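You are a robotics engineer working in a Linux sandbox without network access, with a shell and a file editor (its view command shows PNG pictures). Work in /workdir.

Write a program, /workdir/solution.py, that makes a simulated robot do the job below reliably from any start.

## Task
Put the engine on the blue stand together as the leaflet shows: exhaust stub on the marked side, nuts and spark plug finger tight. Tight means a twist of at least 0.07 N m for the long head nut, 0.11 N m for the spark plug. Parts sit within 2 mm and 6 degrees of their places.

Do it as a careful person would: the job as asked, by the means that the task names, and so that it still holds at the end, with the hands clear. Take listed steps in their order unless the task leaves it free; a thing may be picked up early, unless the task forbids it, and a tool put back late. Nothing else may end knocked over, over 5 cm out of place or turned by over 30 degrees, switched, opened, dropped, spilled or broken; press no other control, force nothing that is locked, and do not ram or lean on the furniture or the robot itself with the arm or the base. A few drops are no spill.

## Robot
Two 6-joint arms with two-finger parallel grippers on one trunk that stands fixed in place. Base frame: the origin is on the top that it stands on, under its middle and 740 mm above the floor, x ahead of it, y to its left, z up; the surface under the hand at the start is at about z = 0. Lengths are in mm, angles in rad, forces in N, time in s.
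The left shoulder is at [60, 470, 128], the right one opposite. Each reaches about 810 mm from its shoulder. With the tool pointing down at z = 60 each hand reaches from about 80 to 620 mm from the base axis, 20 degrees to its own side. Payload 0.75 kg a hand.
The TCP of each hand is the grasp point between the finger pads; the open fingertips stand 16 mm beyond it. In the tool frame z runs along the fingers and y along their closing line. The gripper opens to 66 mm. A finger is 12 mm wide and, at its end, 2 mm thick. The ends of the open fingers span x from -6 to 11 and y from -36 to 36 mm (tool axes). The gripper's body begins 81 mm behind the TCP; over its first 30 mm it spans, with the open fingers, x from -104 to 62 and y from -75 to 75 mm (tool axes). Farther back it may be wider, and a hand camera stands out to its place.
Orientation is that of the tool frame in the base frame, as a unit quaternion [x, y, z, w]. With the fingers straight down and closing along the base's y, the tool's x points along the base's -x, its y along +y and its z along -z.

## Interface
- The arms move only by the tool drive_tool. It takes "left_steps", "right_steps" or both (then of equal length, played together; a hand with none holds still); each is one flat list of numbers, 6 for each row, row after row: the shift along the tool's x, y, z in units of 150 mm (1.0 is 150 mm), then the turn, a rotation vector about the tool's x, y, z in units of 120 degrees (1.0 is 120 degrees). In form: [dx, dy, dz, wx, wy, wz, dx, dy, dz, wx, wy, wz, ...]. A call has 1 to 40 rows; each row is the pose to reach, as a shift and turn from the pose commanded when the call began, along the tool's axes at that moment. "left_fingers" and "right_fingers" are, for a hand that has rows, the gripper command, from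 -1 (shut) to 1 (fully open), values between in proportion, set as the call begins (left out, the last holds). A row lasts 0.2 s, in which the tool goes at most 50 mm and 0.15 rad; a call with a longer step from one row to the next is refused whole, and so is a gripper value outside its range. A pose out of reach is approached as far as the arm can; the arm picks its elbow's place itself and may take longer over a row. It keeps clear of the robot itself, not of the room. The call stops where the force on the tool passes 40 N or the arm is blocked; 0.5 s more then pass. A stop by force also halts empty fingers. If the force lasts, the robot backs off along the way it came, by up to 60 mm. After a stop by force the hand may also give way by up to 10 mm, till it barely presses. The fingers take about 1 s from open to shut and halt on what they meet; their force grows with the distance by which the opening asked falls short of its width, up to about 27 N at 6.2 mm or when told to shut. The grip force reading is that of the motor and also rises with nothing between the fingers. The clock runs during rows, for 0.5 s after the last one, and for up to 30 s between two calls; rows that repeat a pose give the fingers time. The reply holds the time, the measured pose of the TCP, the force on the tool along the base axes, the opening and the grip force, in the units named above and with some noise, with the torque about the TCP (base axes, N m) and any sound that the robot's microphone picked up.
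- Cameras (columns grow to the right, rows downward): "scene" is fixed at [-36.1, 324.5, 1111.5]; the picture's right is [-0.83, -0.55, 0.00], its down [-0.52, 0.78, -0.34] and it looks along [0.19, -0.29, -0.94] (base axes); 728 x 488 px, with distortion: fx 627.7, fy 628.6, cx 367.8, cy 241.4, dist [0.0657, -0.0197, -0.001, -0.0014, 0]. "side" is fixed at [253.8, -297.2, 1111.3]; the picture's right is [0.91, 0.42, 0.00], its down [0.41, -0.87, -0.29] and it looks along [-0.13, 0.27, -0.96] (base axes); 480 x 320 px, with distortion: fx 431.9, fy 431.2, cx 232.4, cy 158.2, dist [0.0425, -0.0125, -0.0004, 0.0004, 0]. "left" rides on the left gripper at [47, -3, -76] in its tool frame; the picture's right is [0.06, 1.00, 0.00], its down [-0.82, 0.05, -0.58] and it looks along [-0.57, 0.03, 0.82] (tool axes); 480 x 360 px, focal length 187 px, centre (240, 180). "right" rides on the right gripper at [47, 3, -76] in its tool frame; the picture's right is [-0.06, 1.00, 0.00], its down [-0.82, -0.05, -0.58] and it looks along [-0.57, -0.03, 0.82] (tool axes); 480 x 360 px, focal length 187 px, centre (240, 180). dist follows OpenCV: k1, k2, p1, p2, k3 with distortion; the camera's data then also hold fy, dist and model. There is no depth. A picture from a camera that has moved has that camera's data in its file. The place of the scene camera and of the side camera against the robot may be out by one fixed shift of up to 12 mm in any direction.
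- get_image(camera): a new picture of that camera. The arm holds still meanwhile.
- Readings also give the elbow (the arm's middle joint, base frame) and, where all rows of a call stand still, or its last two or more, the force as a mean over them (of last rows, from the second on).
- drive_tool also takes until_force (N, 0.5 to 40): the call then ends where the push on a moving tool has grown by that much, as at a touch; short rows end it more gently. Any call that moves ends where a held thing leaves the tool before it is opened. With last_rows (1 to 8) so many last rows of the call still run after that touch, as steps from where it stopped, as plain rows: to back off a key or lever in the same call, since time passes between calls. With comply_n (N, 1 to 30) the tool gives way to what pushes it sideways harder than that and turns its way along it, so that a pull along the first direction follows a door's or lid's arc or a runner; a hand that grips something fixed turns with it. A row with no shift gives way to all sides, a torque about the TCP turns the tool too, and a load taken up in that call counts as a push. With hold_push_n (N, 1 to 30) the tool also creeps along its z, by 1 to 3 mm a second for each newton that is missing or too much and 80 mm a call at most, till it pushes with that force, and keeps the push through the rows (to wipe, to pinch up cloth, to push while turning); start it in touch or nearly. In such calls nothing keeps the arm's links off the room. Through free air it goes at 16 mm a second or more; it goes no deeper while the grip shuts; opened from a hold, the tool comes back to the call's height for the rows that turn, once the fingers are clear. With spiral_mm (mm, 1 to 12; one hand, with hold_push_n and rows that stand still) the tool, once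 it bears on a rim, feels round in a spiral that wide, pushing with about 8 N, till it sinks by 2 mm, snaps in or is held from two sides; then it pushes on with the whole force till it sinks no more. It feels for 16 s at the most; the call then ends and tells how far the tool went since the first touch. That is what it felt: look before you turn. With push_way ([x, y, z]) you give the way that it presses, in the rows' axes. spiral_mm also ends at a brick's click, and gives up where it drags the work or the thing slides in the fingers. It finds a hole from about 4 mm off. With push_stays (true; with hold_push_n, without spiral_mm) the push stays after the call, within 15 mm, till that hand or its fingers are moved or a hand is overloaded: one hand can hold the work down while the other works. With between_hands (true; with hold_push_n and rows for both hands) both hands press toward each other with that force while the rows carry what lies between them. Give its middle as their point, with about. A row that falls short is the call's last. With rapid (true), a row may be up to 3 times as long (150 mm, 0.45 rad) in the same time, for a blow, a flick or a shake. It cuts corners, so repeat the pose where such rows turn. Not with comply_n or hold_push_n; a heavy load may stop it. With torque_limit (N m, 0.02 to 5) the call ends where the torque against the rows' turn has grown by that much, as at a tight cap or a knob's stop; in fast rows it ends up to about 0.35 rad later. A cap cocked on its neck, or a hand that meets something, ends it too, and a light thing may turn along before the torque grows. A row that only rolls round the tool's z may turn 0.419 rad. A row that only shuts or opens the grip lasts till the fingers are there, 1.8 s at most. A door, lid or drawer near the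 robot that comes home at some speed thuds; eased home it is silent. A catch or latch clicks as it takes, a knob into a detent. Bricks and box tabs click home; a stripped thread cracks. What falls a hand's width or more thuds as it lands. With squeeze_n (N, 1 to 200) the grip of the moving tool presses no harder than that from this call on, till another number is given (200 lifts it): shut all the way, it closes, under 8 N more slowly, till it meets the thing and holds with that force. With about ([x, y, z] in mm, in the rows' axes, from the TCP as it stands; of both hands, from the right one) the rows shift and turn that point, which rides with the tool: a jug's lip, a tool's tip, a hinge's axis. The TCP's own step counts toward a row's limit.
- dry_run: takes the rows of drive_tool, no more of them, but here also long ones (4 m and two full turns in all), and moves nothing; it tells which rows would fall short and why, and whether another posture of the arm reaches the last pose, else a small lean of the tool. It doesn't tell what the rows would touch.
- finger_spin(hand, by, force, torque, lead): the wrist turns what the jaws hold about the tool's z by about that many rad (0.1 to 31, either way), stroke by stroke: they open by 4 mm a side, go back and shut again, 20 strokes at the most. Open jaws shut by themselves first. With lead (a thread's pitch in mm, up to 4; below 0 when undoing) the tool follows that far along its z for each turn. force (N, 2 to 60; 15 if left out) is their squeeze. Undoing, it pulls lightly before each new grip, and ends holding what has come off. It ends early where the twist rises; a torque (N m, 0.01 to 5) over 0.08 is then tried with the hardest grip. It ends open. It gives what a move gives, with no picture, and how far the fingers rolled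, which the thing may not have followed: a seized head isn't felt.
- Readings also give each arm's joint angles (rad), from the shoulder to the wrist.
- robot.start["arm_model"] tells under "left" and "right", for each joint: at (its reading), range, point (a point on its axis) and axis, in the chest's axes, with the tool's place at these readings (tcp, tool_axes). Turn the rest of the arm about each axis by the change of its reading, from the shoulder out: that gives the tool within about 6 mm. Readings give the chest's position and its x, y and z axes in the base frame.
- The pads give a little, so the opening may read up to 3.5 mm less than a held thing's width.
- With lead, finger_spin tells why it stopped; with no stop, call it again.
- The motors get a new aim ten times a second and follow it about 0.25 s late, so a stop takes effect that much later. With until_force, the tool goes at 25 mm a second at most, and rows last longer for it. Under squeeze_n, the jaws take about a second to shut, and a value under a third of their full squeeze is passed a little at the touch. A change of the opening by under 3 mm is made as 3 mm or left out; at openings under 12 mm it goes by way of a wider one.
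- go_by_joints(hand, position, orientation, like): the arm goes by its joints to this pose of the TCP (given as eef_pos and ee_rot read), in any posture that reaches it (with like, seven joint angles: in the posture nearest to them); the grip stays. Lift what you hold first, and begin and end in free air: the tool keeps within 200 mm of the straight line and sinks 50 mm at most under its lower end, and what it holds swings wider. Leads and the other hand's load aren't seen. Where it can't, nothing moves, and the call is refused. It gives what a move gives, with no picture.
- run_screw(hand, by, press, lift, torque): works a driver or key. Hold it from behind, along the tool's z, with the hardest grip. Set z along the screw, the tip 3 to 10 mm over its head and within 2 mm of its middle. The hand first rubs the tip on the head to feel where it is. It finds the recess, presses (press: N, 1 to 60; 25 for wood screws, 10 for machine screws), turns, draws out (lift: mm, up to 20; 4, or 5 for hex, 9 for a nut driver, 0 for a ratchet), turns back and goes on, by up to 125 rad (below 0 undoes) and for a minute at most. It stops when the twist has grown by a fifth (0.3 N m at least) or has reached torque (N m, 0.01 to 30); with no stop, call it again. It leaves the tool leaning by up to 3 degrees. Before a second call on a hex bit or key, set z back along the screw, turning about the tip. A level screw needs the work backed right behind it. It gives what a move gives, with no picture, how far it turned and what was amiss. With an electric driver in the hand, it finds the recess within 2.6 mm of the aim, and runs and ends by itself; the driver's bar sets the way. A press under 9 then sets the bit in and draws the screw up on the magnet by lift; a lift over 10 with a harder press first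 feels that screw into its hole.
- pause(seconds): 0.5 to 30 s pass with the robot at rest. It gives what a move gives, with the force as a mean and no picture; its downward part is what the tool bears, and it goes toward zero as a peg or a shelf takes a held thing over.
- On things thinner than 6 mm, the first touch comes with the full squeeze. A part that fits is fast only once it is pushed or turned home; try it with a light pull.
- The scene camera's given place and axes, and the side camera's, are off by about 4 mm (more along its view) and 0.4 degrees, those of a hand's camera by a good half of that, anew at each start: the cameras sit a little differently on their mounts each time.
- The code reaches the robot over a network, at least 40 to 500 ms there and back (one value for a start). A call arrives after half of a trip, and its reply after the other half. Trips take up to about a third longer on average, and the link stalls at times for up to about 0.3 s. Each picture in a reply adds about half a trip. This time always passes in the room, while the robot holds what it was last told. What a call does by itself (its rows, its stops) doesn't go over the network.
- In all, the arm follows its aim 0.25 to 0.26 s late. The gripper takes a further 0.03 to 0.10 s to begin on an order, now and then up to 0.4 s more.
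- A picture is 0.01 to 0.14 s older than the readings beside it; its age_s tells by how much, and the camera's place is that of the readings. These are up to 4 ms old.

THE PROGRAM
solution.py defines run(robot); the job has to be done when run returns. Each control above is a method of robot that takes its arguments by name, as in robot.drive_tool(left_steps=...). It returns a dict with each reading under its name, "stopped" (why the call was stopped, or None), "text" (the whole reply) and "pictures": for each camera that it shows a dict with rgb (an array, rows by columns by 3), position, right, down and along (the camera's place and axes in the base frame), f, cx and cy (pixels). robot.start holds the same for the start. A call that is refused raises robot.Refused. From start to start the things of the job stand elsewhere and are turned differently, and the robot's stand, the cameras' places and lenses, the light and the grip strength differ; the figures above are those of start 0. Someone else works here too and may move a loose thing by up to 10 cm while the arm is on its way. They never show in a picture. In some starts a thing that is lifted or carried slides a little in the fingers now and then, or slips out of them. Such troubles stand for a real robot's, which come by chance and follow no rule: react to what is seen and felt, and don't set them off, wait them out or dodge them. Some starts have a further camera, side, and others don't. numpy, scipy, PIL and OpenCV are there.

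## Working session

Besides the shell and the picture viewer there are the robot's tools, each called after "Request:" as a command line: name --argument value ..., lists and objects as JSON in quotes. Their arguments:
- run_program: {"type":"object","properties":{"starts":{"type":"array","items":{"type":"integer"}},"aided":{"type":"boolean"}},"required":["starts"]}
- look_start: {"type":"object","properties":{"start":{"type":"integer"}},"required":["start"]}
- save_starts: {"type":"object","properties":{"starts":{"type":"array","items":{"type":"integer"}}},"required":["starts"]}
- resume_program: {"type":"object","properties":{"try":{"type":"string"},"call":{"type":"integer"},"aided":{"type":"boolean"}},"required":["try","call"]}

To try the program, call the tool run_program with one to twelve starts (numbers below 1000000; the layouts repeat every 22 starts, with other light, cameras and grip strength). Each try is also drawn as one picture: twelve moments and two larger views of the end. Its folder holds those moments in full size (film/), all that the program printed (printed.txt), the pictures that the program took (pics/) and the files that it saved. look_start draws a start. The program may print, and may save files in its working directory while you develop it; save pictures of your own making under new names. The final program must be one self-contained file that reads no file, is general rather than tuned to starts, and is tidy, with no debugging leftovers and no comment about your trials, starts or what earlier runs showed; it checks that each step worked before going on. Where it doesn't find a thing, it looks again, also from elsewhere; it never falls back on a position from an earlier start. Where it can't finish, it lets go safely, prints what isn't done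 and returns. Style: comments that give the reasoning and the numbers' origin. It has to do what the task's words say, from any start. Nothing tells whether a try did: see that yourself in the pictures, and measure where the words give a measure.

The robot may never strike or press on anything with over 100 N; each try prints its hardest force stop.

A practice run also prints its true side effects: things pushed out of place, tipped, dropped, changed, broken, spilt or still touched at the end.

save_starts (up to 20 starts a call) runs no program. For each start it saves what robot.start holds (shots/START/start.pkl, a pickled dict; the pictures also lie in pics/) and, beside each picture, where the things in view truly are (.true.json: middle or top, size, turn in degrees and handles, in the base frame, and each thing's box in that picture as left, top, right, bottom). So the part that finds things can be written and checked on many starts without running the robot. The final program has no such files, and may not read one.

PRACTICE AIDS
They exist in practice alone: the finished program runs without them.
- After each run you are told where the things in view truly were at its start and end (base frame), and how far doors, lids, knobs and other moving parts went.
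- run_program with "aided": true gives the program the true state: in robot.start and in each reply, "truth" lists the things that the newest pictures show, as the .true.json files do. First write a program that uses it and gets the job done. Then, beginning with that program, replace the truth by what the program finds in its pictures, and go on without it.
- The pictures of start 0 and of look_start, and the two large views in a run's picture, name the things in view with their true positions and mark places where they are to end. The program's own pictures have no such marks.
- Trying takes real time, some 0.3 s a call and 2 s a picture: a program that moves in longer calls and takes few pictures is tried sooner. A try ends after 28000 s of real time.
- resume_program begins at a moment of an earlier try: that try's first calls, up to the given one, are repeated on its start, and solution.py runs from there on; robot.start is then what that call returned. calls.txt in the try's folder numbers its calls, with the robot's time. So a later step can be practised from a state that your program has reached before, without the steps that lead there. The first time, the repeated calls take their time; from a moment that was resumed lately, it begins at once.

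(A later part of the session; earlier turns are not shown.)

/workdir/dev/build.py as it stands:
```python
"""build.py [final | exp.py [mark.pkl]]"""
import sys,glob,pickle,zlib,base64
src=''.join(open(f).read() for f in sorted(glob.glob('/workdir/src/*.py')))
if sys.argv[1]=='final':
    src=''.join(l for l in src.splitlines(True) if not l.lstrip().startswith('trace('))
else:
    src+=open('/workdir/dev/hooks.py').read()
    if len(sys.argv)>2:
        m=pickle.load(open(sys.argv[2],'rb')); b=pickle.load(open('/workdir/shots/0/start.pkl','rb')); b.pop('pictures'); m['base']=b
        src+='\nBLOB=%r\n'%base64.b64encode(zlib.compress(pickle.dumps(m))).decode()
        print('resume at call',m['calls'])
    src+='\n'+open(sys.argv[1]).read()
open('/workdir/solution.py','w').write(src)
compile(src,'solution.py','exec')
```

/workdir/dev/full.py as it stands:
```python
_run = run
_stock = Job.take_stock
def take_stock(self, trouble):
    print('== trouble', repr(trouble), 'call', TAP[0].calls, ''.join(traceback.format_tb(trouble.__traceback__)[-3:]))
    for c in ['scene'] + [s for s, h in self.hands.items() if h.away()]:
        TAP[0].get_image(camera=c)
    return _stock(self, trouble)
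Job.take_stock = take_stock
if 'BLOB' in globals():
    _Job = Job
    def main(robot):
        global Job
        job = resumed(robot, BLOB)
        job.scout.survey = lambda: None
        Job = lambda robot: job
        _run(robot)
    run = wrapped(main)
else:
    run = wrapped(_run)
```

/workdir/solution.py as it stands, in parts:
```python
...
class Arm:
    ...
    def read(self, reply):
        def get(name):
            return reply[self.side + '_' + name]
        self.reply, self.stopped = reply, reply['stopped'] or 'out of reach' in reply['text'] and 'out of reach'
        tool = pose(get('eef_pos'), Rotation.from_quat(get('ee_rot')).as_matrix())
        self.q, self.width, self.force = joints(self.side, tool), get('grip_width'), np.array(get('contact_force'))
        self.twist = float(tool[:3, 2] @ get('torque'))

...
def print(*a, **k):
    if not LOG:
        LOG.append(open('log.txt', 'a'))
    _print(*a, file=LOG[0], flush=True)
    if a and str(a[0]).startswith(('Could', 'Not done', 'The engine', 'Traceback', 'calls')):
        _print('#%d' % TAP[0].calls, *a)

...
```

```bash
cd /workdir; cat src/50_world.py | sed -n 1,130p
```

```text
# ------------------------------------------------------------------ what is where

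# The hand cameras in the tool frame: the mean of their given places over many pictures.
MOUNTS = {'left': twist([47.2, -2.8, -75.85, -.4896, -.4626, 1.4591]),
          'right': twist([47.2, 2.8, -75.85, -.4684, -.4975, 1.5748])}
# How far the joints stray from reading + offset (degrees): what a fit of many hand pictures leaves over.
PLAY = np.array([.06, .08, .08, .15, .15, .15])


def kind(name):
    return name.rstrip(' 0123456789')


class World:
    """One Kalman filter over all that is uncertain, fed with pictures.

    The readings miss the hand by several degrees, but by nearly constant
    offsets of the joints. So the filter holds these offsets, a small play that
    changes as the arm moves, the cameras' mounts, and the pose of each thing
    on what carries it: the bench, another thing or a hand.
    """

    def __init__(self, arms):
        self.arms = arms
        self.parent, self.value, self.slot = {}, {}, {}
        self.cov = np.zeros((0, 0))
        self.last_q = {side: arm.q for side, arm in arms.items()}
        for side in arms:
            self.put(side + ' offset', None, np.zeros(6), [.6, .6, .6, 2.6, 2.6, 2.6])
            self.put(side + ' play', None, np.zeros(6), PLAY)
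            self.put(side + ' camera', side, MOUNTS[side], spread((1.2, 1.2, 4), .25))

    def put(self, name, parent, value, sigma):
        """Start an estimate anew."""
        if name not in self.slot:
            self.slot[name] = slice(len(self.cov), len(self.cov) + 6)
            self.cov = np.pad(self.cov, (0, 6))
        self.parent[name], self.value[name] = parent, value
        self.cov[self.slot[name]] = self.cov[:, self.slot[name]] = 0
        self.loosen(name, sigma)

    def loosen(self, name, sigma):
        ways = sigma if np.ndim(sigma) == 2 else np.diag(sigma)
        self.cov[self.slot[name], self.slot[name]] += ways @ ways.T

    def hand_over(self, name, parent, sigma):
        self.put(name, parent, inv(self.where(parent)) @ self.where(name), sigma)

    def forget(self, name):
        self.parent[name] = None

    def follow(self):
        """The play is renewed within about 15 degrees of a joint's travel."""
        for side, arm in self.arms.items():
            keep, s = math.exp(-.02 - abs(arm.q - self.last_q[side]).max() / 15), self.slot[side + ' play']
            self.value[side + ' play'] = self.value[side + ' play'] * keep
            self.cov[s] *= keep
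            self.cov[:, s] *= keep
            self.loosen(side + ' play', PLAY * math.sqrt(1 - keep ** 2))
            self.last_q[side] = arm.q

    def error(self, side):
        return self.value[side + ' offset'] + self.value[side + ' play']

    def where(self, name):
        if name == 'bench':
            return np.eye(4)
        if name in SIDES:
            return links(name, self.arms[name].q + self.error(name))[1]
        return self.where(self.parent[name]) @ self.value[name]

    def reading_for(self, side, T):
        """What the joints read when the tool truly is at T."""
        return joints(side, T) - self.error(side)

    def chain(self, name):
        if name in SIDES:
            return [name + ' offset', name + ' play']
        return [] if name == 'bench' else [name] + self.chain(self.parent[name])

    def known(self, name):
        return name == 'bench' or name in SIDES or bool(name) and self.known(self.parent.get(name))

    def things(self):
        return [name for name in self.parent if kind(name) in SHAPES and self.known(name)]

    def carried_by(self, name):
        return [n for n, parent in self.parent.items() if parent == name and kind(n) in SHAPES]

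    def shape(self, name, others=()):
        """The shape of a thing or gripper in its own frame, joined with some that it carries."""
        own = gripper_shape(self.arms[name].width) if name in SIDES else SHAPES[kind(name)]
        if name in TUMBLED and self.known(name) and lean(self.where(name)) > 30:
            own = TUMBLED[name]
        whole = Shape(brass=own.brass).join(own)
        for other in others:
            whole.join(SHAPES[kind(other)], self.value[other])
        return whole

    def covers(self, camera, skip):
        """The solids that may hide something, in the camera's frame."""
        back = inv(self.where(camera))
        solids = robot_shape().placed(back)
        for name in set(self.things() + list(SIDES)) - set(skip):
            solids += self.shape(name).placed(back @ self.where(name))
        return solids

    def landmarks(self):
        """What is fixed or fitted, and large enough to tell where a hand is."""
        return ['crankcase'] + [name for name in ('cylinder', 'head') if self.parent.get(name) == 'crankcase']

    def height(self, name, points):
        """How far the lowest of some points lies over what is beneath it, the named thing aside."""
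        solids, lows = self.covers('bench', [name, *SIDES]), []
        for x, y, z in points:
            # Start 4 mm up, since a point may be believed a little too deep.
            under = depth(np.array([(0, 0, -1.)]), [planes @ shift(x, y, z + 4) for planes in solids])[0]
            lows.append(min(z, under - 4))
        return min(lows)

    def nudge(self, name, step):
        old = self.value[name]
        self.value[name] = old + step if old.ndim == 1 else old @ twist(step)
        return old

    def expect(self, camera, name):
        """A thing's pose in a camera, and its derivative by the filter's state."""
        T = inv(self.where(camera)) @ self.where(name)
```

```bash
cd /workdir; python3 dev/build.py dev/full.py && (cd dev; (timeout 500 python3 off2.py 3 2>&1 | tail -3) ); python3 dev/build.py final; wc solution.py; python3 -m pyflakes solution.py 2>&1 | head; grep -n "trace\|TAP\|truth\|pickle\|open(" solution.py; cat dev/off2.py | head -80
```

```text
#777 The engine is together.
#777 calls 777 robot s 0.0 real s 110 cpu 109 rss 223
  2633  16965 130783 solution.py
python3.13: No module named pyflakes
# blind run through the whole flow: every look succeeds (or fails at random), parts are where believed
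from off import *
import off,random
g=off.g; random.seed(int(sys.argv[2]) if len(sys.argv)>2 else 0); P=float(sys.argv[3]) if len(sys.argv)>3 else 0
real=g['World'].see
def see(self,view,camera,name,others=(),**kw):
    if g['TAP'][0].calls==0: return real(self,view,camera,name,others,**kw)
    return .1 if random.random()<P and g["TAP"][0].calls>30 and name not in STANDING else .8
g['World'].see=see
F=g['Fitting']; take=F.take; CUR=[0]
def t(self): CUR[0]=self.grip.width-1; return take(self)
F.take=t
dt=Fake.drive_tool
def drive_tool(s,**kw):
    for h in SIDES:
        if kw.get(h+'_fingers')==-1: kw[h+'_fingers']=CUR[0]/33-1
    r=dt(s,**kw) if not any(h+'_steps' in kw and not np.reshape(kw[h+'_steps'],(-1,6))[:,:5].any() and np.any(kw[h+'_steps']) for h in SIDES) else roll(s,**kw)
    return r
def roll(s,**kw):
    for h in SIDES:
        if h+'_steps' in kw:
            a=kw[h+'_steps'][-1]*120; s.cmd[h]=s.cmd[h]@turn('z',a); T=links(h,joints(h,s.cmd[h])+np.array([0,.7,.5,0,0,0]))[1]
            s.r[h+'_eef_pos']=T[:3,3]; s.r[h+'_ee_rot']=Rotation.from_matrix(T[:3,:3]).as_quat()
    return dict(s.r,text='')
Fake.drive_tool=drive_tool
g['Screwing'].tighten=lambda self:(self.wedges and (self.square_up(),print('SQ',lean(self.slant),self.askew(),self.hand.tool()[2,1])),self.centre(pad=3.5),.2)[2]
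os.makedirs('/tmp/off',exist_ok=True); os.chdir('/tmp/off'); g['run'](Fake(int(sys.argv[1])))
```

```bash
cd /workdir; cat > dev/lint.py <<'E'
import ast,re,sys,collections,builtins,symtable
src=open('/workdir/solution.py').read(); tree=ast.parse(src)
words=collections.Counter(re.findall(r'[A-Za-z_][A-Za-z_0-9]*',re.sub(r'#.*','',src)))
for n in ast.walk(tree):
    if isinstance(n,(ast.FunctionDef,ast.ClassDef)) and words[n.name]<2 and n.name not in('run',) and not n.name.startswith('__'): print('unused def',n.name,n.lineno)
    if isinstance(n,ast.FunctionDef):
        st=collections.defaultdict(list); ld=set()
        for m in ast.walk(n):
            if isinstance(m,ast.Name): (st[m.id].append(m.lineno) if isinstance(m.ctx,ast.Store) else ld.add(m.id))
        for k,v in st.items():
            if k not in ld and k!='_': print('unused var',n.name,k,v)
        for a in n.args.args+n.args.kwonlyargs:
            if a.arg not in ld and a.arg not in('self','_'): print('unused arg',n.name,a.arg)
for n in tree.body:
    if isinstance(n,ast.Assign):
        for t in ast.walk(n):
            if isinstance(t,ast.Name) and isinstance(t.ctx,ast.Store) and words[t.id]<2: print('unused const',t.id)
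    if isinstance(n,(ast.Import,ast.ImportFrom)):
        for a in n.names:
            if words[a.asname or a.name]<2: print('unused import',a.name)
stores=collections.Counter(n.attr for n in ast.walk(tree) if isinstance(n,ast.Attribute) and isinstance(n.ctx,ast.Store))
loads=collections.Counter(n.attr for n in ast.walk(tree) if isinstance(n,ast.Attribute) and isinstance(n.ctx,ast.Load))
print('attrs never read',[a for a in stores if not loads[a]])
top=symtable.symtable(src,'s','exec'); defined={s.get_name() for s in top.get_symbols() if s.is_assigned() or s.is_imported() or s.is_namespace()}|set(dir(builtins))
def walk(t):
    for s in t.get_symbols():
        if s.is_global() and s.get_name() not in defined: print('undefined',s.get_name(),t.get_name())
    for c in t.get_children(): walk(c)
walk(top)
print('longest line',max(len(l) for l in src.splitlines()))
E
python3 dev/lint.py; grep -n "trace(" src/*.py | wc -l; grep -n "trace(" src/*.py | cut -c1-190; sed -n 1,25p solution.py
```

```text
attrs never read ['force']
longest line 154
22
src/72_blots.py:85:    trace('   reckon', 'agreed %.2f edges %.2f' % (agreed, edges))
src/72_blots.py:128:    trace('   reckon', 'edges %.2f' % share, [(round(a), round(b, 2), round(lean(c))) for a, b, c in sorted(tries, key=lambda fit: -fit[0])[:5]])
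src/75_scout.py:37:            trace('   spot', name, camera, round(share, 2), T[:3, 3].round(), round(heading(T)))
src/75_scout.py:132:            trace('   confirm', name, base, shares, self.world.where(name)[:3, 3])
src/75_scout.py:147:                trace('   stub', end, best)
src/75_scout.py:201:        trace('   inspect', name, spot, len(blots), sure, T is not None and (apply(T, middle), lean(T)))
src/75_scout.py:236:                trace('   blot', name, camera, blot.spot)
src/80_fit.py:49:            trace('take miss', miss)
src/80_fit.py:114:        trace('swing', least, share, lean(world.where(self.name)), lean(hand.tool() @ mount @ T))
src/80_fit.py:128:        trace('replan', untwist(inv(self.plan.hold) @ hold) / spread(1, 1), plan and plan.drop)
src/80_fit.py:163:        trace('wiggle', self.offset(), self.arm.force)
src/80_fit.py:172:            trace('over', self.offset() - (0, 0, entry))
src/80_fit.py:181:        trace('pull', before, self.height(), self.arm.force)
src/80_fit.py:194:            trace('after', self.offset() - (0, 0, entry), self.arm.force)
src/80_fit.py:209:            trace('lower', aim, self.offset(), self.arm.force)
src/80_fit.py:227:        trace('clear', self.offset(), share)
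src/85_screw.py:90:            trace('   centre', miss, 'askew %.1f height %.2f' % (self.askew(), self.height()))
src/85_screw.py:134:        trace('   stroke %.0f twist %.2f width %.1f' % (got, self.arm.twist, self.arm.width), stopped)
src/85_screw.py:174:        trace('   tighten idle %.3f' % idle, np.array(twists), self.arm.width)
src/85_screw.py:189:            trace('   twist %.3f height %.2f' % (twists[-1], self.height()))
src/90_job.py:90:        trace('plan', plan.name, plan.hand.side, plan.seat.base, plan.place[:3, 3], 'lean %.0f drop %.1f merit %.2f slant %.0f %.0f' % (lean(plan.place), plan.drop, plan.mer
src/90_job.py:152:        trace('stance', screwing.hand.side, round(lean(screwing.slant)), screwing.first, screwing.last)
import collections
import contextlib
import copy
import dataclasses
import functools
import itertools
import math
import numpy as np
import cv2
from scipy.spatial import ConvexHull, cKDTree
from scipy.spatial.transform import Rotation

# ------------------------------------------------------------------ poses
# A pose is a 4 x 4 matrix; lengths are in mm, angles in degrees unless a
# name or a comment says rad.


def pose(p=(0, 0, 0), R=None):
    T = np.eye(4)
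    T[:3, 3] = p
    if R is not None:
        T[:3, :3] = R
    return T
```

```bash
cd /workdir; grep -n "force" src/*.py | cut -c1-200; cat src/40_arm.py
```

```text
src/40_arm.py:90:        self.q, self.width, self.force = joints(self.side, tool), get('grip_width'), np.array(get('contact_force'))
src/40_arm.py:158:        return self.reply[self.side + '_grasp_force'] > 5
src/80_fit.py:44:                hand.follow(path + [shift(0, 0, -4 * self.stray) @ goal], until_force=8, free=False)
src/80_fit.py:156:        self.hand.follow(poses, free=False, until_force=20)
src/80_fit.py:163:        trace('wiggle', self.offset(), self.arm.force)
src/80_fit.py:181:        trace('pull', before, self.height(), self.arm.force)
src/80_fit.py:194:            trace('after', self.offset() - (0, 0, entry), self.arm.force)
src/80_fit.py:207:            self.hand.sink(self.goal(), np.linspace(height, aim, 2 + int((height - aim) / 5))[1:], free=False, until_force=14)
src/80_fit.py:209:            trace('lower', aim, self.offset(), self.arm.force)
src/80_fit.py:243:        hand.sink(shift(0, 0, -height) @ hand.tool(), heights, free=False, until_force=8)


# ------------------------------------------------------------------ the arms
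# Link sizes and joint ranges are those of robot.start["arm_model"].

SIDES = {'left': -1, 'right': 1}
DOWN = turn('y', 180)
UPPER_ARM, FOREARM, HAND = math.hypot(60, 300), 300., 200.
ELBOW_BEND = math.degrees(math.atan2(60, 300))
# The robot won't swing an arm past 76.3 degrees toward its mast. The other limits leave room for the
# lead against friction and keep off the stretched elbow and the straight wrist.
LOWEST = np.array([-60, -95, 22, -170, 10, -173])
HIGHEST = np.array([75.6, 66, 174, 170, 124.5, 173])


def links(side, q):
    """Elbow and tool frames at the joint angles q."""
    s = SIDES[side]
    elbow = shift(60, -470 * s, 128) @ turn('z', s * q[0]) @ turn('y', q[1]) @ shift(60, 0, 300) @ turn('y', q[2] - 90)
    wrist = elbow @ shift(FOREARM) @ turn('x', s * q[3]) @ turn('y', q[4]) @ turn('x', s * q[5])
    return elbow, wrist @ shift(HAND) @ turn('y', 90)


def joints(side, T):
    """The joint angles for a tool pose, elbow up; out of reach they give a stretched elbow."""
    s = SIDES[side]
    w = T[:3, 3] - HAND * T[:3, 2] - (60, -470 * s, 128)
    bend = math.acos(np.clip((w @ w - UPPER_ARM ** 2 - FOREARM ** 2) / (2 * UPPER_ARM * FOREARM), -1, 1))
    rise = math.atan2(math.hypot(w[0], w[1]), w[2]) - math.atan2(FOREARM * math.sin(bend), UPPER_ARM + FOREARM * math.cos(bend))
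    swing, rise, bend = np.degrees([math.atan2(w[1], w[0]), rise, bend])
    M = (turn('z', swing) @ turn('y', rise + bend - 90)).T[:3, :3] @ (T @ turn('y', -90))[:3, :3]
    wrist = np.degrees([s * math.atan2(M[1, 0], -M[2, 0]), math.acos(np.clip(M[0, 0], -1, 1)), s * math.atan2(M[0, 1], M[0, 2])])
    return np.r_[s * swing, rise - ELBOW_BEND, bend + ELBOW_BEND, wrist]


def slack(q):
    """Degrees to the nearest limit."""
    return float(min((q - LOWEST).min(), (HIGHEST - q).min()))


def paced(side, path, mm=34., degrees=5.7):
    """A path of joint angles cut into rows of even length, without its start."""
    path = np.vstack([np.linspace(a, b, 2 + int(abs(b - a).max() / 3), endpoint=False) for a, b in zip(path, path[1:])] + [path[-1]])
    tools = [links(side, q)[1] for q in path]
    rows = np.cumsum([0] + [max(np.divide(gap(a, b), (mm, degrees))) + 1e-9 for a, b in zip(tools, tools[1:])])
    marks = np.linspace(0, rows[-1], 1 + math.ceil(rows[-1]))[1:]
    return np.stack([np.interp(marks, rows, joint) for joint in path.T], 1)


def burden(q):
    """Shoulder and elbow sag and rub in step with the levers of what they carry; 1 at middle reach."""
    upper, fore = np.radians([q[1], q[1] + q[2]])
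    reach = 60 * math.cos(upper) + 300 * math.sin(upper) + FOREARM * math.sin(fore)
    return np.array([1, max(.4, (reach + 40) / 370), max(.5, math.sin(fore)), 1, 1, 1])


def jacobian(side, q):
    """The tool's twist in the base frame for one degree of each joint."""
    back = inv(links(side, q)[1])
    return np.stack([untwist(links(side, q + step)[1] @ back) / 1e-3 for step in np.eye(6) * 1e-3], 1)


class Arm:
    """One arm as its motors know it.

    A joint comes to rest at its aim, plus a sag, less its friction in the way
    that it last moved. The rows count from the robot's own aim, which it never
    tells and which a stop changes. A Kalman filter learns all three from each
    move through free air.
    """

    # In degrees, from stepping the joints to and fro: the mean sag, how far it varies with the posture,
    # and how the joints scatter from call to call.
    SAG = np.array([0, .95, .6, 0, 0, 0])
    SAG_SPREAD = np.array([.15, .25, .25, .15, .2, .2])
    SCATTER = np.array([.1, .12, .16, .15, .17, .17])

    def __init__(self, robot, side):
        self.robot, self.side, self.squeeze = robot, side, 200
        self.read(robot.start)
        self.sag, self.friction = self.SAG, np.array([.3, .5, .42, .12, .1, .25])
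        self.doubt = np.diag(np.r_[self.SAG_SPREAD, [.1] * 6, [0] * 6] ** 2)
        self.halt(.3)

    def read(self, reply):
        def get(name):
            return reply[self.side + '_' + name]
        self.reply, self.stopped = reply, reply['stopped'] or 'out of reach' in reply['text'] and 'out of reach'
        tool = pose(get('eef_pos'), Rotation.from_quat(get('ee_rot')).as_matrix())
        self.q, self.width, self.force = joints(self.side, tool), get('grip_width'), np.array(get('contact_force'))
        self.twist = float(tool[:3, 2] @ get('torque'))

    def aim_for(self, q):
        return q - burden(q) * (self.sag - self.friction * self.way)

    def halt(self, degrees=.8):
        """A stop moves the robot's own aim to about where the arm is."""
        self.way, self.odd = np.zeros(6), False
        self.aim = self.aim_for(self.q)
        self.doubt[12:] = self.doubt[:, 12:] = 0
        self.distrust(degrees)

    def distrust(self, degrees):
        ways = jacobian(self.side, self.q) * degrees
        self.doubt[12:, 12:] += ways @ ways.T

    def send(self, aims, **options):
        """Drive through the aims, 20 rows a call so that no turn nears half a circle."""
        aims = np.vstack([paced(self.side, step, 45, 8) for step in zip([self.aim, *aims], aims)])
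        for k in range(0, len(aims), 20):
            back = inv(links(self.side, self.aim)[1])
            rows = [untwist(back @ links(self.side, a)[1]) / spread(150, 120) for a in aims[k:k + 20]]
            self.read(self.robot.drive_tool(**{self.side + '_steps': np.ravel(rows).tolist()}, **options))
            self.aim = aims[k:k + 20][-1]
            if self.stopped:
                self.halt()
                return False
        return True

    def drive(self, rows, dwell=1, free=True, **options):
        """Follow rows of joint readings; free says that nothing is expected to hold the arm back."""
        start, passed, aims = self.q, self.q, []
        for row in rows:
            # A joint changes its way once it has to go back by more than the readings' grain.
            moves = abs(row - passed) > .05
            self.way = np.where(moves, np.sign(row - passed), self.way)
            passed = np.where(moves, row, passed)
            aims.append(self.aim_for(row))
        done = self.send(np.array(aims + aims[-1:] * dwell), **options)
        if done and free:
            self.learn(rows[-1], abs(rows[-1] - start).max())
        return done

    def learn(self, goal, travel):
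        keep = math.exp(-.02 - travel / 100)
        self.sag = self.SAG + keep * (self.sag - self.SAG)
        self.doubt[:6] *= keep
        self.doubt[:, :6] *= keep
        self.doubt[:12, :12] += np.diag(np.r_[(1 - keep ** 2) * self.SAG_SPREAD ** 2, [min(.04, .002 * travel) ** 2] * 6])
        load, miss = burden(goal), self.q - self.aim - burden(goal) * (self.sag - self.friction * self.way)
        H = np.hstack([np.diag(load), np.diag(-load * self.way), np.linalg.inv(jacobian(self.side, self.aim))])
        # Near the stretched elbow, half a millimetre of reach is a large turn of three joints.
        stretch = np.array([0, .06, .12, 0, .06, 0]) / math.sin(math.radians(goal[2] - ELBOW_BEND) / 2)
        noise = np.diag(self.SCATTER ** 2 + stretch ** 2 + (self.way == 0) * (load * self.friction) ** 2)
        if miss @ np.linalg.solve(H @ self.doubt @ H.T + noise, miss) > 40:
            # Once, on a short way, the hand may have met something; else the robot's aim lies elsewhere.
            if travel < 15 and not self.odd:
                self.odd = True
                return
            self.distrust(abs(miss).max() / 2)
        gain = self.doubt @ H.T @ np.linalg.inv(H @ self.doubt @ H.T + noise)
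        step, self.doubt, self.odd = gain @ miss, self.doubt - gain @ H @ self.doubt, False
        self.doubt = (self.doubt + self.doubt.T) / 2
        self.sag, self.friction = self.sag + step[:6], np.clip(self.friction + step[6:12], 0, 1.2)
        self.aim = self.aim + H[:, 12:] @ step[12:]

    def gripping(self):
        return self.reply[self.side + '_grasp_force'] > 5

    def fingers(self, width, relax=False, squeeze=200):
        """The command runs from -1 (shut) to 1 (66 mm); a squeeze of 200 N means no limit.

        With relax, the joints drop their lead against friction, which would make them creep when shaken.
        """
        options = {self.side + '_fingers': float(np.clip(width / 33 - 1, -1, 1))}
        if squeeze != self.squeeze:
            options['squeeze_n'] = self.squeeze = squeeze
        if relax:
            self.way = np.zeros(6)
        self.send([self.aim_for(self.q) if relax else self.aim], **options)

    def roll(self, degrees, pace=23., **options):
        """Turn the tool about its own z with the last joint alone, which may go 24 degrees a row."""
        steps = np.linspace(0, degrees, 1 + math.ceil(abs(degrees) / pace))[1:]
        rows = [(0, 0, 0, 0, 0, step / 120) for step in [*steps, degrees]]
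        before, sign = self.q[5], SIDES[self.side]
        self.read(self.robot.drive_tool(**{self.side + '_steps': np.ravel(rows).tolist()}, **options))
        self.way[5], self.aim = np.sign(degrees) * sign, self.aim + np.eye(6)[5] * degrees * sign
        if self.stopped:
            self.halt()
        return (self.q[5] - before) * sign
```

```bash
cd /workdir; cat src/80_fit.py; cat src/85_screw.py
```

```text
# ------------------------------------------------------------------ putting a part on

class Fitting:
    """Brings one part from where it waits to its seat."""

    def __init__(self, plan):
        self.plan, self.name, self.grip, self.part = plan, plan.name, plan.grip, plan.seat.kind
        self.hand, self.arm, self.world = plan.hand, plan.hand.arm, plan.hand.world
        self.origin, self.stray = present_seat(self.world, self.name), is_stray(self.world, self.name)
        self.loose = self.origin.base if self.origin.base in ('board', 'rest') else self.name
        self.pinch, self.tumbled, self.botched = self.grip.width, self.grip not in GRIPS[self.part], False

    def grasp(self):
        return self.world.where(self.name) @ self.plan.hold

    def spy(self, mm):
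        """Find the waiting part, and first what it lies on, which may have been nudged by mm."""
        world, hand, load = self.world, self.hand, self.world.carried_by(self.loose)
        world.loosen(self.loose, level_spread(world.where(self.loose), mm, mm))
        hand.snap()
        share = hand.see(self.loose, load, jump=level_spread(world.where(self.loose), 6, 5))
        # A small or tumbled part shows too few edges to be called missing here; the fingers will tell.
        if share < .4 and not self.stray and not self.tumbled:
            raise Lost(self.loose)
        if self.name != self.loose:
            hand.see(self.name)

    def take(self):
        world, hand, grip = self.world, self.hand, self.grip
        self.arm.fingers(grip.width + grip.spare)
        hand.go(shift(0, 0, headroom(world, self.name)) @ grip.before(self.grasp()))
        self.spy(1.5)
        hand.slide(shift(0, 0, 15) @ grip.before(self.grasp()))
        self.spy(.3)
        for _ in range(5):
            # On the run along the fingers, all joints come to move the way that they end.
            goal = self.grasp()
            path = [shift(0, 0, h) @ grip.before(goal) for h in (8, 5, 2)]
            path += [goal @ shift(0, 0, -d) for d in (*np.arange(grip.run, 5, -4), 5, 3, 1.5, 0)]
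            if self.stray or self.tumbled or self.name == 'head':
                # Here the fingertips go down till they touch.
                hand.follow(path + [shift(0, 0, -4 * self.stray) @ goal], until_force=8, free=False)
            elif not hand.follow(path) and self.arm.stopped != 'out of reach':
                raise Trouble(f'the hand was stopped on its way to the {self.part}')
            self.spy(1.5)
            miss = apply(inv(self.grasp()) @ hand.tool(), grip.pad) - grip.pad
            trace('take miss', miss)
            if self.stray:
                # Having touched the top, the fingers are as low as they can get.
                down = hand.tool()[2, :3]
                miss = miss - down * np.clip(miss @ down, -4, 4)
            if (abs(miss) < np.add((2.2, 2.5, 1.8), self.tumbled)).all():
                break
            hand.slide(grip.before(hand.tool()), free=False)
            hand.lift(12)
            self.spy(1)
        else:
            raise Trouble(f'the fingers did not get round the {self.part}')
        self.arm.fingers(0)
        self.pinch = self.arm.width
        if not self.held():
            raise Lost(self.name)
        # The pads give, so the opening reads up to 3.5 mm less than the part's width; a tilted finger in a round hole makes it more.
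        if not -3.5 < self.pinch - grip.width < (grip.spare / 2 if grip.heavy else 3) + 3 * self.tumbled:
            self.botched = True
            raise Lost(self.name)
        world.follow()
        # A hexagon that was taken by its corners rolls onto its flats.
        world.hand_over(self.name, hand.side, spread(1.2, (3, 3, 15) if self.stray else 2))
        hand.look(self.name, 'bench')

    def held(self):
        return self.arm.width > self.grip.width / 3

    def offset(self):
        """How far the part is from its place, in the axes of the seat's base."""
        return (inv(self.world.where(self.plan.seat.base)) @ self.world.where(self.name))[:3, 3] - self.plan.place[:3, 3]

    def height(self):
        return self.offset()[2]

    def aside(self):
        return math.hypot(*self.offset()[:2])

    def goal(self, height=0.):
        """The tool's pose that holds the part so far over its seat."""
        return self.world.where(self.plan.seat.base) @ shift(0, 0, height) @ self.plan.place @ inv(self.world.value[self.name])

    def look(self, **options):
        return self.hand.look(self.name, self.plan.seat.base, **options)

    def watch(self, mm=.3, degrees=1.5):
        """Follow the held part, which may have moved so much in the fingers, or slid much farther."""
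        if not self.held():
            raise Lost(self.name)
        # Between the pads it slides mostly along its own axis, and swings about the closing line (y).
        hold = inv(self.world.value[self.name])
        pinch = upright(*apply(hold, self.grip.pad), math.degrees(math.atan2(-hold[0, 1], hold[1, 1])))
        self.world.loosen(self.name, scatter(spread((.6 * mm, .3 * mm, mm), (degrees / 2, degrees, degrees / 2)), pinch))
        if (share := self.look(jump=scatter(spread((1.2, .4, 3.5), (3, 7, 3)), pinch))) < .5 and self.grip.heavy:
            # A wrong pose still finds about 0.3 of its edges.
            self.find_swing(max(.35, share + .1))

    def find_swing(self, least):
        """A heavy part may swing far about the closing line; try all such swings in the last picture."""
        world, hand = self.world, self.hand
        mount, pinch = world.value[hand.camera], inv(world.value[self.name]) @ shift(*self.grip.pad)
        ways, covers = scatter(spread(1.5, (2, 4, 2)), pinch), world.covers(hand.camera, [self.name])
        shape = world.shape(self.name).thinned(700)
        swings = [inv(mount) @ shift(*self.grip.pad) @ turn('y', angle) @ inv(pinch) for angle in range(-50, 51, 10)]
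        T, share, _ = max((hand.view.find(shape, T, ways @ ways.T, covers) for T in swings), key=lambda fit: fit[1])
        trace('swing', least, share, lean(world.where(self.name)), lean(hand.tool() @ mount @ T))
        if share > least:
            world.put(self.name, hand.side, mount @ T, ways / 2)
            hand.see(self.name)

    def replan(self):
        """After a slide in the fingers, the planned pose of the tool may be out of reach or collide."""
        hold = inv(self.world.value[self.name])
        if max(np.divide(gap(hold @ shift(*self.grip.pad), self.plan.hold @ shift(*self.grip.pad)), (3.5, 6))) < 1:
            return False
        plans = list(Planner(self.hand, self.name, [self.plan.seat], self.grip).onward(hold))
        if not plans and self.plan.seat.base == 'bench':
            plans = Planner(self.hand, self.name, bench_seats(self.world, self.name), self.grip).onward(hold)
        plan = max(plans, key=lambda plan: plan.merit, default=None)
        trace('replan', untwist(inv(self.plan.hold) @ hold) / spread(1, 1), plan and plan.drop)
        if plan is None:
            raise Trouble(f'the {self.part} has slid too far in the fingers')
        self.plan = plan
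        return True

    def rise(self):
        """Straight up, off the pin or the studs."""
        x, y, z = (inv(self.world.where('crankcase')) @ self.world.where(self.name))[:3, 3]
        if math.hypot(x, y) < 60 and z > -20:
            self.hand.lift(max(1, STUD_TOP + 18 - z), free=False)
        else:
            self.hand.lift(40)

    def carry(self):
        self.rise()
        self.watch(.4, 2)
        if self.grip.heavy and not min(self.pinch, self.grip.width) - 1.5 < self.arm.width < self.pinch + 1.5:
            raise Trouble(f'the {self.part} is slipping')
        self.replan()
        for _ in range(3):
            self.hand.go(self.goal(self.plan.seat.hover))
            self.watch(1, 3)
            if not self.replan():
                break

    def press(self, poses):
        """Where the arm is stiff, a few millimetres past a touch would press hard."""
        self.hand.follow(poses, free=False, until_force=20)
        self.watch(.5, 3)

    def wiggle(self, height, radius):
        """Go round twice while pressing on, which frees the joints and lets the chamfers guide the part."""
        ring = [shift(radius * math.cos(a), radius * math.sin(a)) for a in np.arange(16) * math.pi / 4]
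        self.press([way @ self.goal(height) for way in ring + [np.eye(4)]])
        trace('wiggle', self.offset(), self.arm.force)

    def line_up(self):
        """Come to rest just over the entry; the joints are most exact after a short run in one way."""
        entry = self.plan.seat.entry
        for allowed in (1.8, 2.2, 2.6, 3):
            self.hand.slide(self.goal(entry + 13), free=False)
            self.hand.sink(self.goal(entry), (10, 7, 4.5))
            self.watch()
            trace('over', self.offset() - (0, 0, entry))
            if self.aside() < allowed:
                return
        raise Trouble(f'the {self.part} could not be lined up')

    def caught(self):
        """A light pull: a part that doesn't come up has caught on its stud or thread."""
        before = self.height()
        self.hand.lift(9, free=False)
        trace('pull', before, self.height(), self.arm.force)
        return self.height() < before + 2.5

    def set_on(self):
        """Bring the part down through the seat's entry."""
        entry, press = self.plan.seat.entry, self.grip.press
        # The studs' chamfers are 2 mm long.
        inside = entry - np.clip(entry - self.plan.drop - 1.5, 2.3, 3.2)
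        for _ in range(5):
            if self.replan():
                self.carry()
            self.line_up()
            self.press([self.goal(entry + h) for h in (3.5, 2.5, 1.6, .9, .2, -.5, -1.2, -2, -3, -4.5, -6)])
            trace('after', self.offset() - (0, 0, entry), self.arm.force)
            for depth, radius in ((3 + press / 2, 1.2), (press, 2.2)):
                if self.height() > inside:
                    self.wiggle(entry - depth, radius)
            if self.height() <= inside and self.aside() < 2.5 or self.caught():
                return
        raise Trouble(f'the {self.part} did not go on')

    def lower(self):
        """Down the studs, 30 mm between looks; what sticks on the way is wiggled."""
        drop, stalls = self.plan.drop, 0
        while (height := self.height()) > drop + 1.5 and stalls < 3:
            aim = max(drop, height - 30)
            self.hand.sink(self.goal(), np.linspace(height, aim, 2 + int((height - aim) / 5))[1:], free=False, until_force=14)
            self.watch()
            trace('lower', aim, self.offset(), self.arm.force)
            if self.height() > height - 1.5:
                # A light part that sits on its stud finds the rest of the way best by itself.
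                if not self.grip.heavy or self.height() < drop + 3:
                    return
                stalls += 1
                self.wiggle(self.height() - self.grip.press, .8 * stalls)

    def let_go(self):
        """Open and rise clear; gives whether the part is sure to lie in its place."""
        world, hand, seat, height = self.world, self.hand, self.plan.seat, self.height()
        clear = hand.tool()[2, 3] + seat.hover - height
        self.arm.fingers(self.grip.width + self.grip.spare, relax=True)
        world.put(self.name, seat.base, shift(0, 0, seat.loose) @ self.plan.place, spread((.5, .5, 1.5), (1, 1, 4 if seat.loose else 1)))
        share = self.look()
        hand.slide(hand.tool() @ shift(0, 0, -7), free=False)
        hand.lift(max(10, clear - hand.tool()[2, 3]))
        share = max(share, self.look())
        trace('clear', self.offset(), share)
        # A light part that has gone well down its stud can't have left it, even if it is hidden now.
        return not self.grip.heavy and height < seat.entry - 15 or share >= enough(self.name) and seat.holds(world.value[self.name])

    def lay_down(self):
        """On the bench it goes by touch; where the part then lies is for the cameras to find."""
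        world, hand = self.world, self.hand
        # If there is no way to the place, it is set down where it hangs.
        with contextlib.suppress(Trouble):
            for _ in range(1 + self.grip.heavy):
                if self.grip.heavy:
                    self.watch(1, 3)
                    self.replan()
                hand.go(self.goal(self.plan.seat.hover))
        height = max(0, world.height(self.name, apply(world.where(self.name), SHAPES[self.part].skin)))
        heights = [*np.arange(height - 8, 17, -8), *np.arange(min(16, height), -9 if self.grip.heavy else -3, -2)]
        hand.sink(shift(0, 0, -height) @ hand.tool(), heights, free=False, until_force=8)
        self.arm.fingers(self.arm.width + self.grip.spare, relax=True)
        world.hand_over(self.name, 'bench', spread(3, 3))
        hand.slide(self.grip.before(hand.tool()), pace=4, free=False)
        hand.lift(40, free=False)

    def put_back(self):
        """Set the part down where it was taken from."""
        if self.aside() < 10:
            self.rise()
        self.plan, self.botched = dataclasses.replace(self.plan, seat=self.origin, place=self.origin.place, drop=0), True
        if self.origin.base == 'bench':
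            self.lay_down()
            raise Lost(self.name)
        self.hand.go(self.goal(self.origin.hover))
        with contextlib.suppress(Trouble):
            self.set_on()
        if not self.let_go():
            raise Lost(self.name)

    def run(self):
        """Gives whether the part is sure to lie in its place."""
        self.take()
        if self.plan.seat.base == 'bench':
            self.rise()
            self.lay_down()
            return False
        try:
            self.carry()
            self.set_on()
        except Trouble:
            if not self.held():
                raise Lost(self.name) from None
            self.put_back()
            raise
        # What leaves the fingers now slides down the stud by itself.
        with contextlib.suppress(Lost):
            self.lower()
        return self.let_go()


# ------------------------------------------------------------------ screwing

@dataclasses.dataclass
class Thread:
    flats: float
    spot: float       # the height on the part that the fingertips come down to
    opening: float    # leaves 3.5 mm a side round the hexagon's corners
    pitch: float
    tight: float      # N m, from the task
    square: float     # the heading, from the tool's, at which the jaws shut narrowest on it


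THREADS = {'nut': Thread(11, 5, 20, 1., .07, 30), 'plug': Thread(20.8, 22.5, 30, 1.25, .11, 0)}


def leaning(way, degrees):
    return turn('z', way) @ turn('y', degrees) @ turn('z', -way)


class Screwing:
    """Turns a nut or the plug, which stands on its thread, by strokes of the last joint."""

    def __init__(self, world, hands, name, seat):
        self.world, self.name, self.seat, self.thread = world, name, seat, THREADS[seat.kind]
        stances = [stance for hand in hands for stance in self.stances(hand)]
        if not stances:
            raise Trouble(f'no hand can turn the {seat.kind}')
        _, self.hand, self.slant, self.first, self.last = max(stances, key=lambda stance: stance[0])
        self.arm, self.misses = self.hand.arm, 0
        # Jaws that lean across the hexagon wedge on it, which feels like a twist: 0.1 N m at 15 degrees and full squeeze.
        self.wedges = lean(self.slant) > 5

    def height(self):
        return (inv(self.world.where('crankcase') @ self.seat.place) @ self.world.where(self.name))[2, 3]

    def reading(self, hand, slant, rolled, rise=0., pad=0.):
        """Joint readings with the fingertips beside the part, pad mm off the tool's axis along its x."""
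        spot = shift(*apply(self.world.where(self.name), (0, 0, self.thread.spot + rise))) @ slant @ DOWN
        sign = SIDES[hand.side]
        spot = spot @ turn('z', rolled - sign * hand.reading(spot @ shift(0, 0, -16))[5])
        return np.r_[hand.reading(spot @ shift(-pad, 0, -16))[:5], sign * rolled]

    def stances(self, hand):
        """Merit, hand, slant of the tool and range of the roll, for the least slants that are in reach.

        Near the robot the shoulder can't swing in far enough, so the tool has to lean.
        """
        room, found = hand.room(self.thread.opening, skip=[self.name, *SIDES]), []
        rolls = np.arange(-170, 171, 10)
        for degrees, way in [(0, 0), *itertools.product(range(2, 25, 2), range(0, 360, 45))]:
            slant = leaning(way, degrees)
            ends = [self.reading(hand, slant, 0, rise) for rise in (-self.height(), 25)]
            if min(map(slack, ends)) < .7 or ends[1][2] < 32:
                continue
            free = [min(room.at(np.r_[q[:5], SIDES[hand.side] * r]) - due for q, due in zip(ends, (0, 8))) > 0 for r in rolls]
            spans = [[r for r, _ in span] for clear, span in itertools.groupby(zip(rolls, free), lambda f: f[1]) if clear]
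            span = max(spans, key=len, default=[0])
            if span[-1] - span[0] >= 110:
                merit = (span[-1] - span[0]) / 100 - degrees / 6 + min(2., (ends[0][2] - 25) / 15) + hand.away() / 2
                found.append((merit, hand, slant, span[0], span[-1]))
            if len(found) > 12:
                break
        return found

    def rolled(self):
        return SIDES[self.hand.side] * self.arm.q[5]

    def askew(self):
        """The roll that would lay the pads on two flats."""
        return wrap(self.thread.square - heading(inv(self.hand.tool() @ DOWN) @ self.world.where(self.name)), 60)

    def start(self):
        """The earliest roll at which the pads lie on two flats, with 10 degrees in hand for a correction."""
        return self.first + 10 + (self.rolled() + self.askew() - self.first - 10) % 60

    def look(self, degrees=5.):
        self.world.loosen(self.name, spread((.1, .1, .3), (.4, .4, degrees)))
        return self.hand.look(self.name, jump=spread((.3, .3, 2), (2, 2, 20)))

    def come(self, rise, pad=0.):
        q = self.reading(self.hand, self.slant, self.rolled() + self.askew(), rise, pad)
        self.arm.drive(paced(self.hand.side, [self.arm.q, q], 4, 4))

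    def centre(self, pad=0., allowed=2.):
        """Turning on the spot keeps the hand's place only roughly, and the part sinks as it turns."""
        for _ in range(4):
            miss = apply(inv(self.hand.tool()) @ self.world.where(self.name), (0, 0, self.thread.spot)) - (pad, 0, 16)
            trace('   centre', miss, 'askew %.1f height %.2f' % (self.askew(), self.height()))
            if (abs(miss) < (2, allowed, 2)).all() and abs(self.askew()) < 6:
                return
            if math.hypot(*miss[:2]) > 6:
                # The part may no longer be between the fingers.
                self.hand.lift(25, free=False)
                self.come(22, pad)
                self.look(0)
            self.come(0, pad)
            self.look(0)

    def approach(self, degrees):
        """From over the part, whose turn is known to within so many degrees, down round its hexagon."""
        self.look(degrees)
        self.arm.roll(self.start() - self.rolled())
        for rise in (22, 0):
            self.come(rise)
            self.look(0)

    def pinched(self):
        return self.arm.width > self.thread.flats - 3.5

    def missed(self):
        """The fingers have shut on something thinner than the hexagon."""
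        self.arm.fingers(self.thread.opening)
        self.misses += 1
        if self.misses > 2 or self.look(20) < .3:
            raise Lost(self.name)
        return False

    def stroke(self, caught):
        """One stroke; gives whether the twist ended it."""
        # Until the thread has caught, a sideways pull makes the part climb off: aim well and press it on.
        self.centre(allowed=2 if caught else 1.2)
        self.arm.fingers(0, relax=True, squeeze=9 if self.wedges else 200)
        if not self.pinched():
            return self.missed()
        if not caught:
            self.hand.lift(-2.5, free=False)
        # The stop comes a quarter of a second late, so go slowly where the seat may be near. A hard twist
        # would squeeze the hexagon out over the pads' edge; the last of it is left to tighten().
        pace, before = 23 if self.height() > 1.5 else 10, self.hand.tool()
        got = self.arm.roll(self.last - self.rolled(), pace, torque_limit=.9 * self.thread.tight + .04 * self.wedges)
        stopped = bool(self.arm.stopped) or -self.arm.twist > self.thread.tight + .07
        trace('   stroke %.0f twist %.2f width %.1f' % (got, self.arm.twist, self.arm.width), stopped)
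        self.arm.fingers(self.thread.opening, relax=True)
        self.world.nudge(self.name, spread((0, 0, -got / 360 * self.thread.pitch), (0, 0, -got)))
        if math.dist(before[:2, 3], self.hand.tool()[:2, 3]) > 3.5:
            # The fingers have ridden off the hexagon by more than their room, and would strike it on the way back.
            self.hand.lift(25, free=False)
            self.approach(20)
            return True
        return stopped

    def square_up(self):
        """Lean only about the closing line, and as little as is in reach, so that the pads lie flat on the hexagon."""
        room, part = self.hand.room(self.thread.opening, skip=[self.name, *SIDES]), self.world.where(self.name)
        for degrees, flat in itertools.product(sorted(range(-28, 29, 2), key=abs), range(0, 360, 60)):
            # The twist will have built up some 8 degrees into the turn.
            way = heading(part) - self.thread.square + flat
            slant = leaning(way - 8, degrees)
            q = self.hand.reading(shift(*apply(part, (0, 0, self.thread.spot))) @ slant @ turn('z', way) @ DOWN @ shift(-3.5, 0, -16))
            roll = SIDES[self.hand.side] * q[5]
            if slack(q) > .7 and room.at(q) > 0 and self.first + 10 < roll < self.last - 30:
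                self.arm.roll(roll - self.rolled())
                self.slant = slant
                return self.come(0, 3.5)

    def tighten(self):
        """Turn on in small steps, measuring the twist; gives it, less the wrist's own friction."""
        if self.wedges:
            self.square_up()
        self.arm.roll(-8)
        idle = np.mean([self.step(2) for _ in range(4)])
        self.look(0)
        # With the hexagon in the middle of the pads, both of them bear on a corner.
        self.centre(pad=3.5)
        self.arm.fingers(0, relax=True)
        # Single readings scatter by 0.03 N m, so the mean of four counts.
        twists = [0, 0, 0]
        while len(twists) < 15 and np.mean(twists[-4:]) < 1.7 * self.thread.tight:
            if not self.pinched():
                return self.missed()
            twists.append(self.step(2) - idle)
        trace('   tighten idle %.3f' % idle, np.array(twists), self.arm.width)
        self.arm.fingers(self.thread.opening, relax=True)
        self.world.nudge(self.name, spread(0, (0, 0, 3 - len(twists))))
        return np.mean(twists[-4:])

    def step(self, degrees):
        self.arm.roll(degrees)
        return -self.arm.twist

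    def finish(self):
        """Tighten again while the part drags but lacks a safe margin; gives the hardest twist."""
        twists = []
        for _ in range(4):
            twists.append(self.tighten())
            self.look(10)
            trace('   twist %.3f height %.2f' % (twists[-1], self.height()))
            if not .3 < twists[-1] / self.thread.tight < 1.5:
                break
        return max(twists)

    def run(self):
        self.arm.fingers(self.thread.opening)
        self.hand.travel(self.reading(self.hand, self.slant, self.first + 30, 35))
        self.approach(8)
        low = early = jammed = 0
        for count in range(30):
            stopped = self.stroke(caught=count > 1 or self.height() < self.seat.loose - 2)
            if stopped:
                self.look(20)
            self.arm.roll(self.start() - self.rolled())
            self.look()
            # Weak fingers may slip before the stop's twist is reached; then the part just stays low.
            low += self.height() < .4
            # Well over its seat, one stop may be the wrist's own friction.
            early = (early + 1) * stopped
            if stopped and (self.height() < 1.3 or early > 1) or low > 2:
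                twist = self.finish()
                jammed += twist > 1.25 * self.thread.tight
                if self.height() < 1.3 and twist > 1.25 * self.thread.tight:
                    self.come(35)
                    return
                if jammed > 1 or low > 7:
                    break
        raise Trouble(f'the {self.seat.kind} did not come tight')
```

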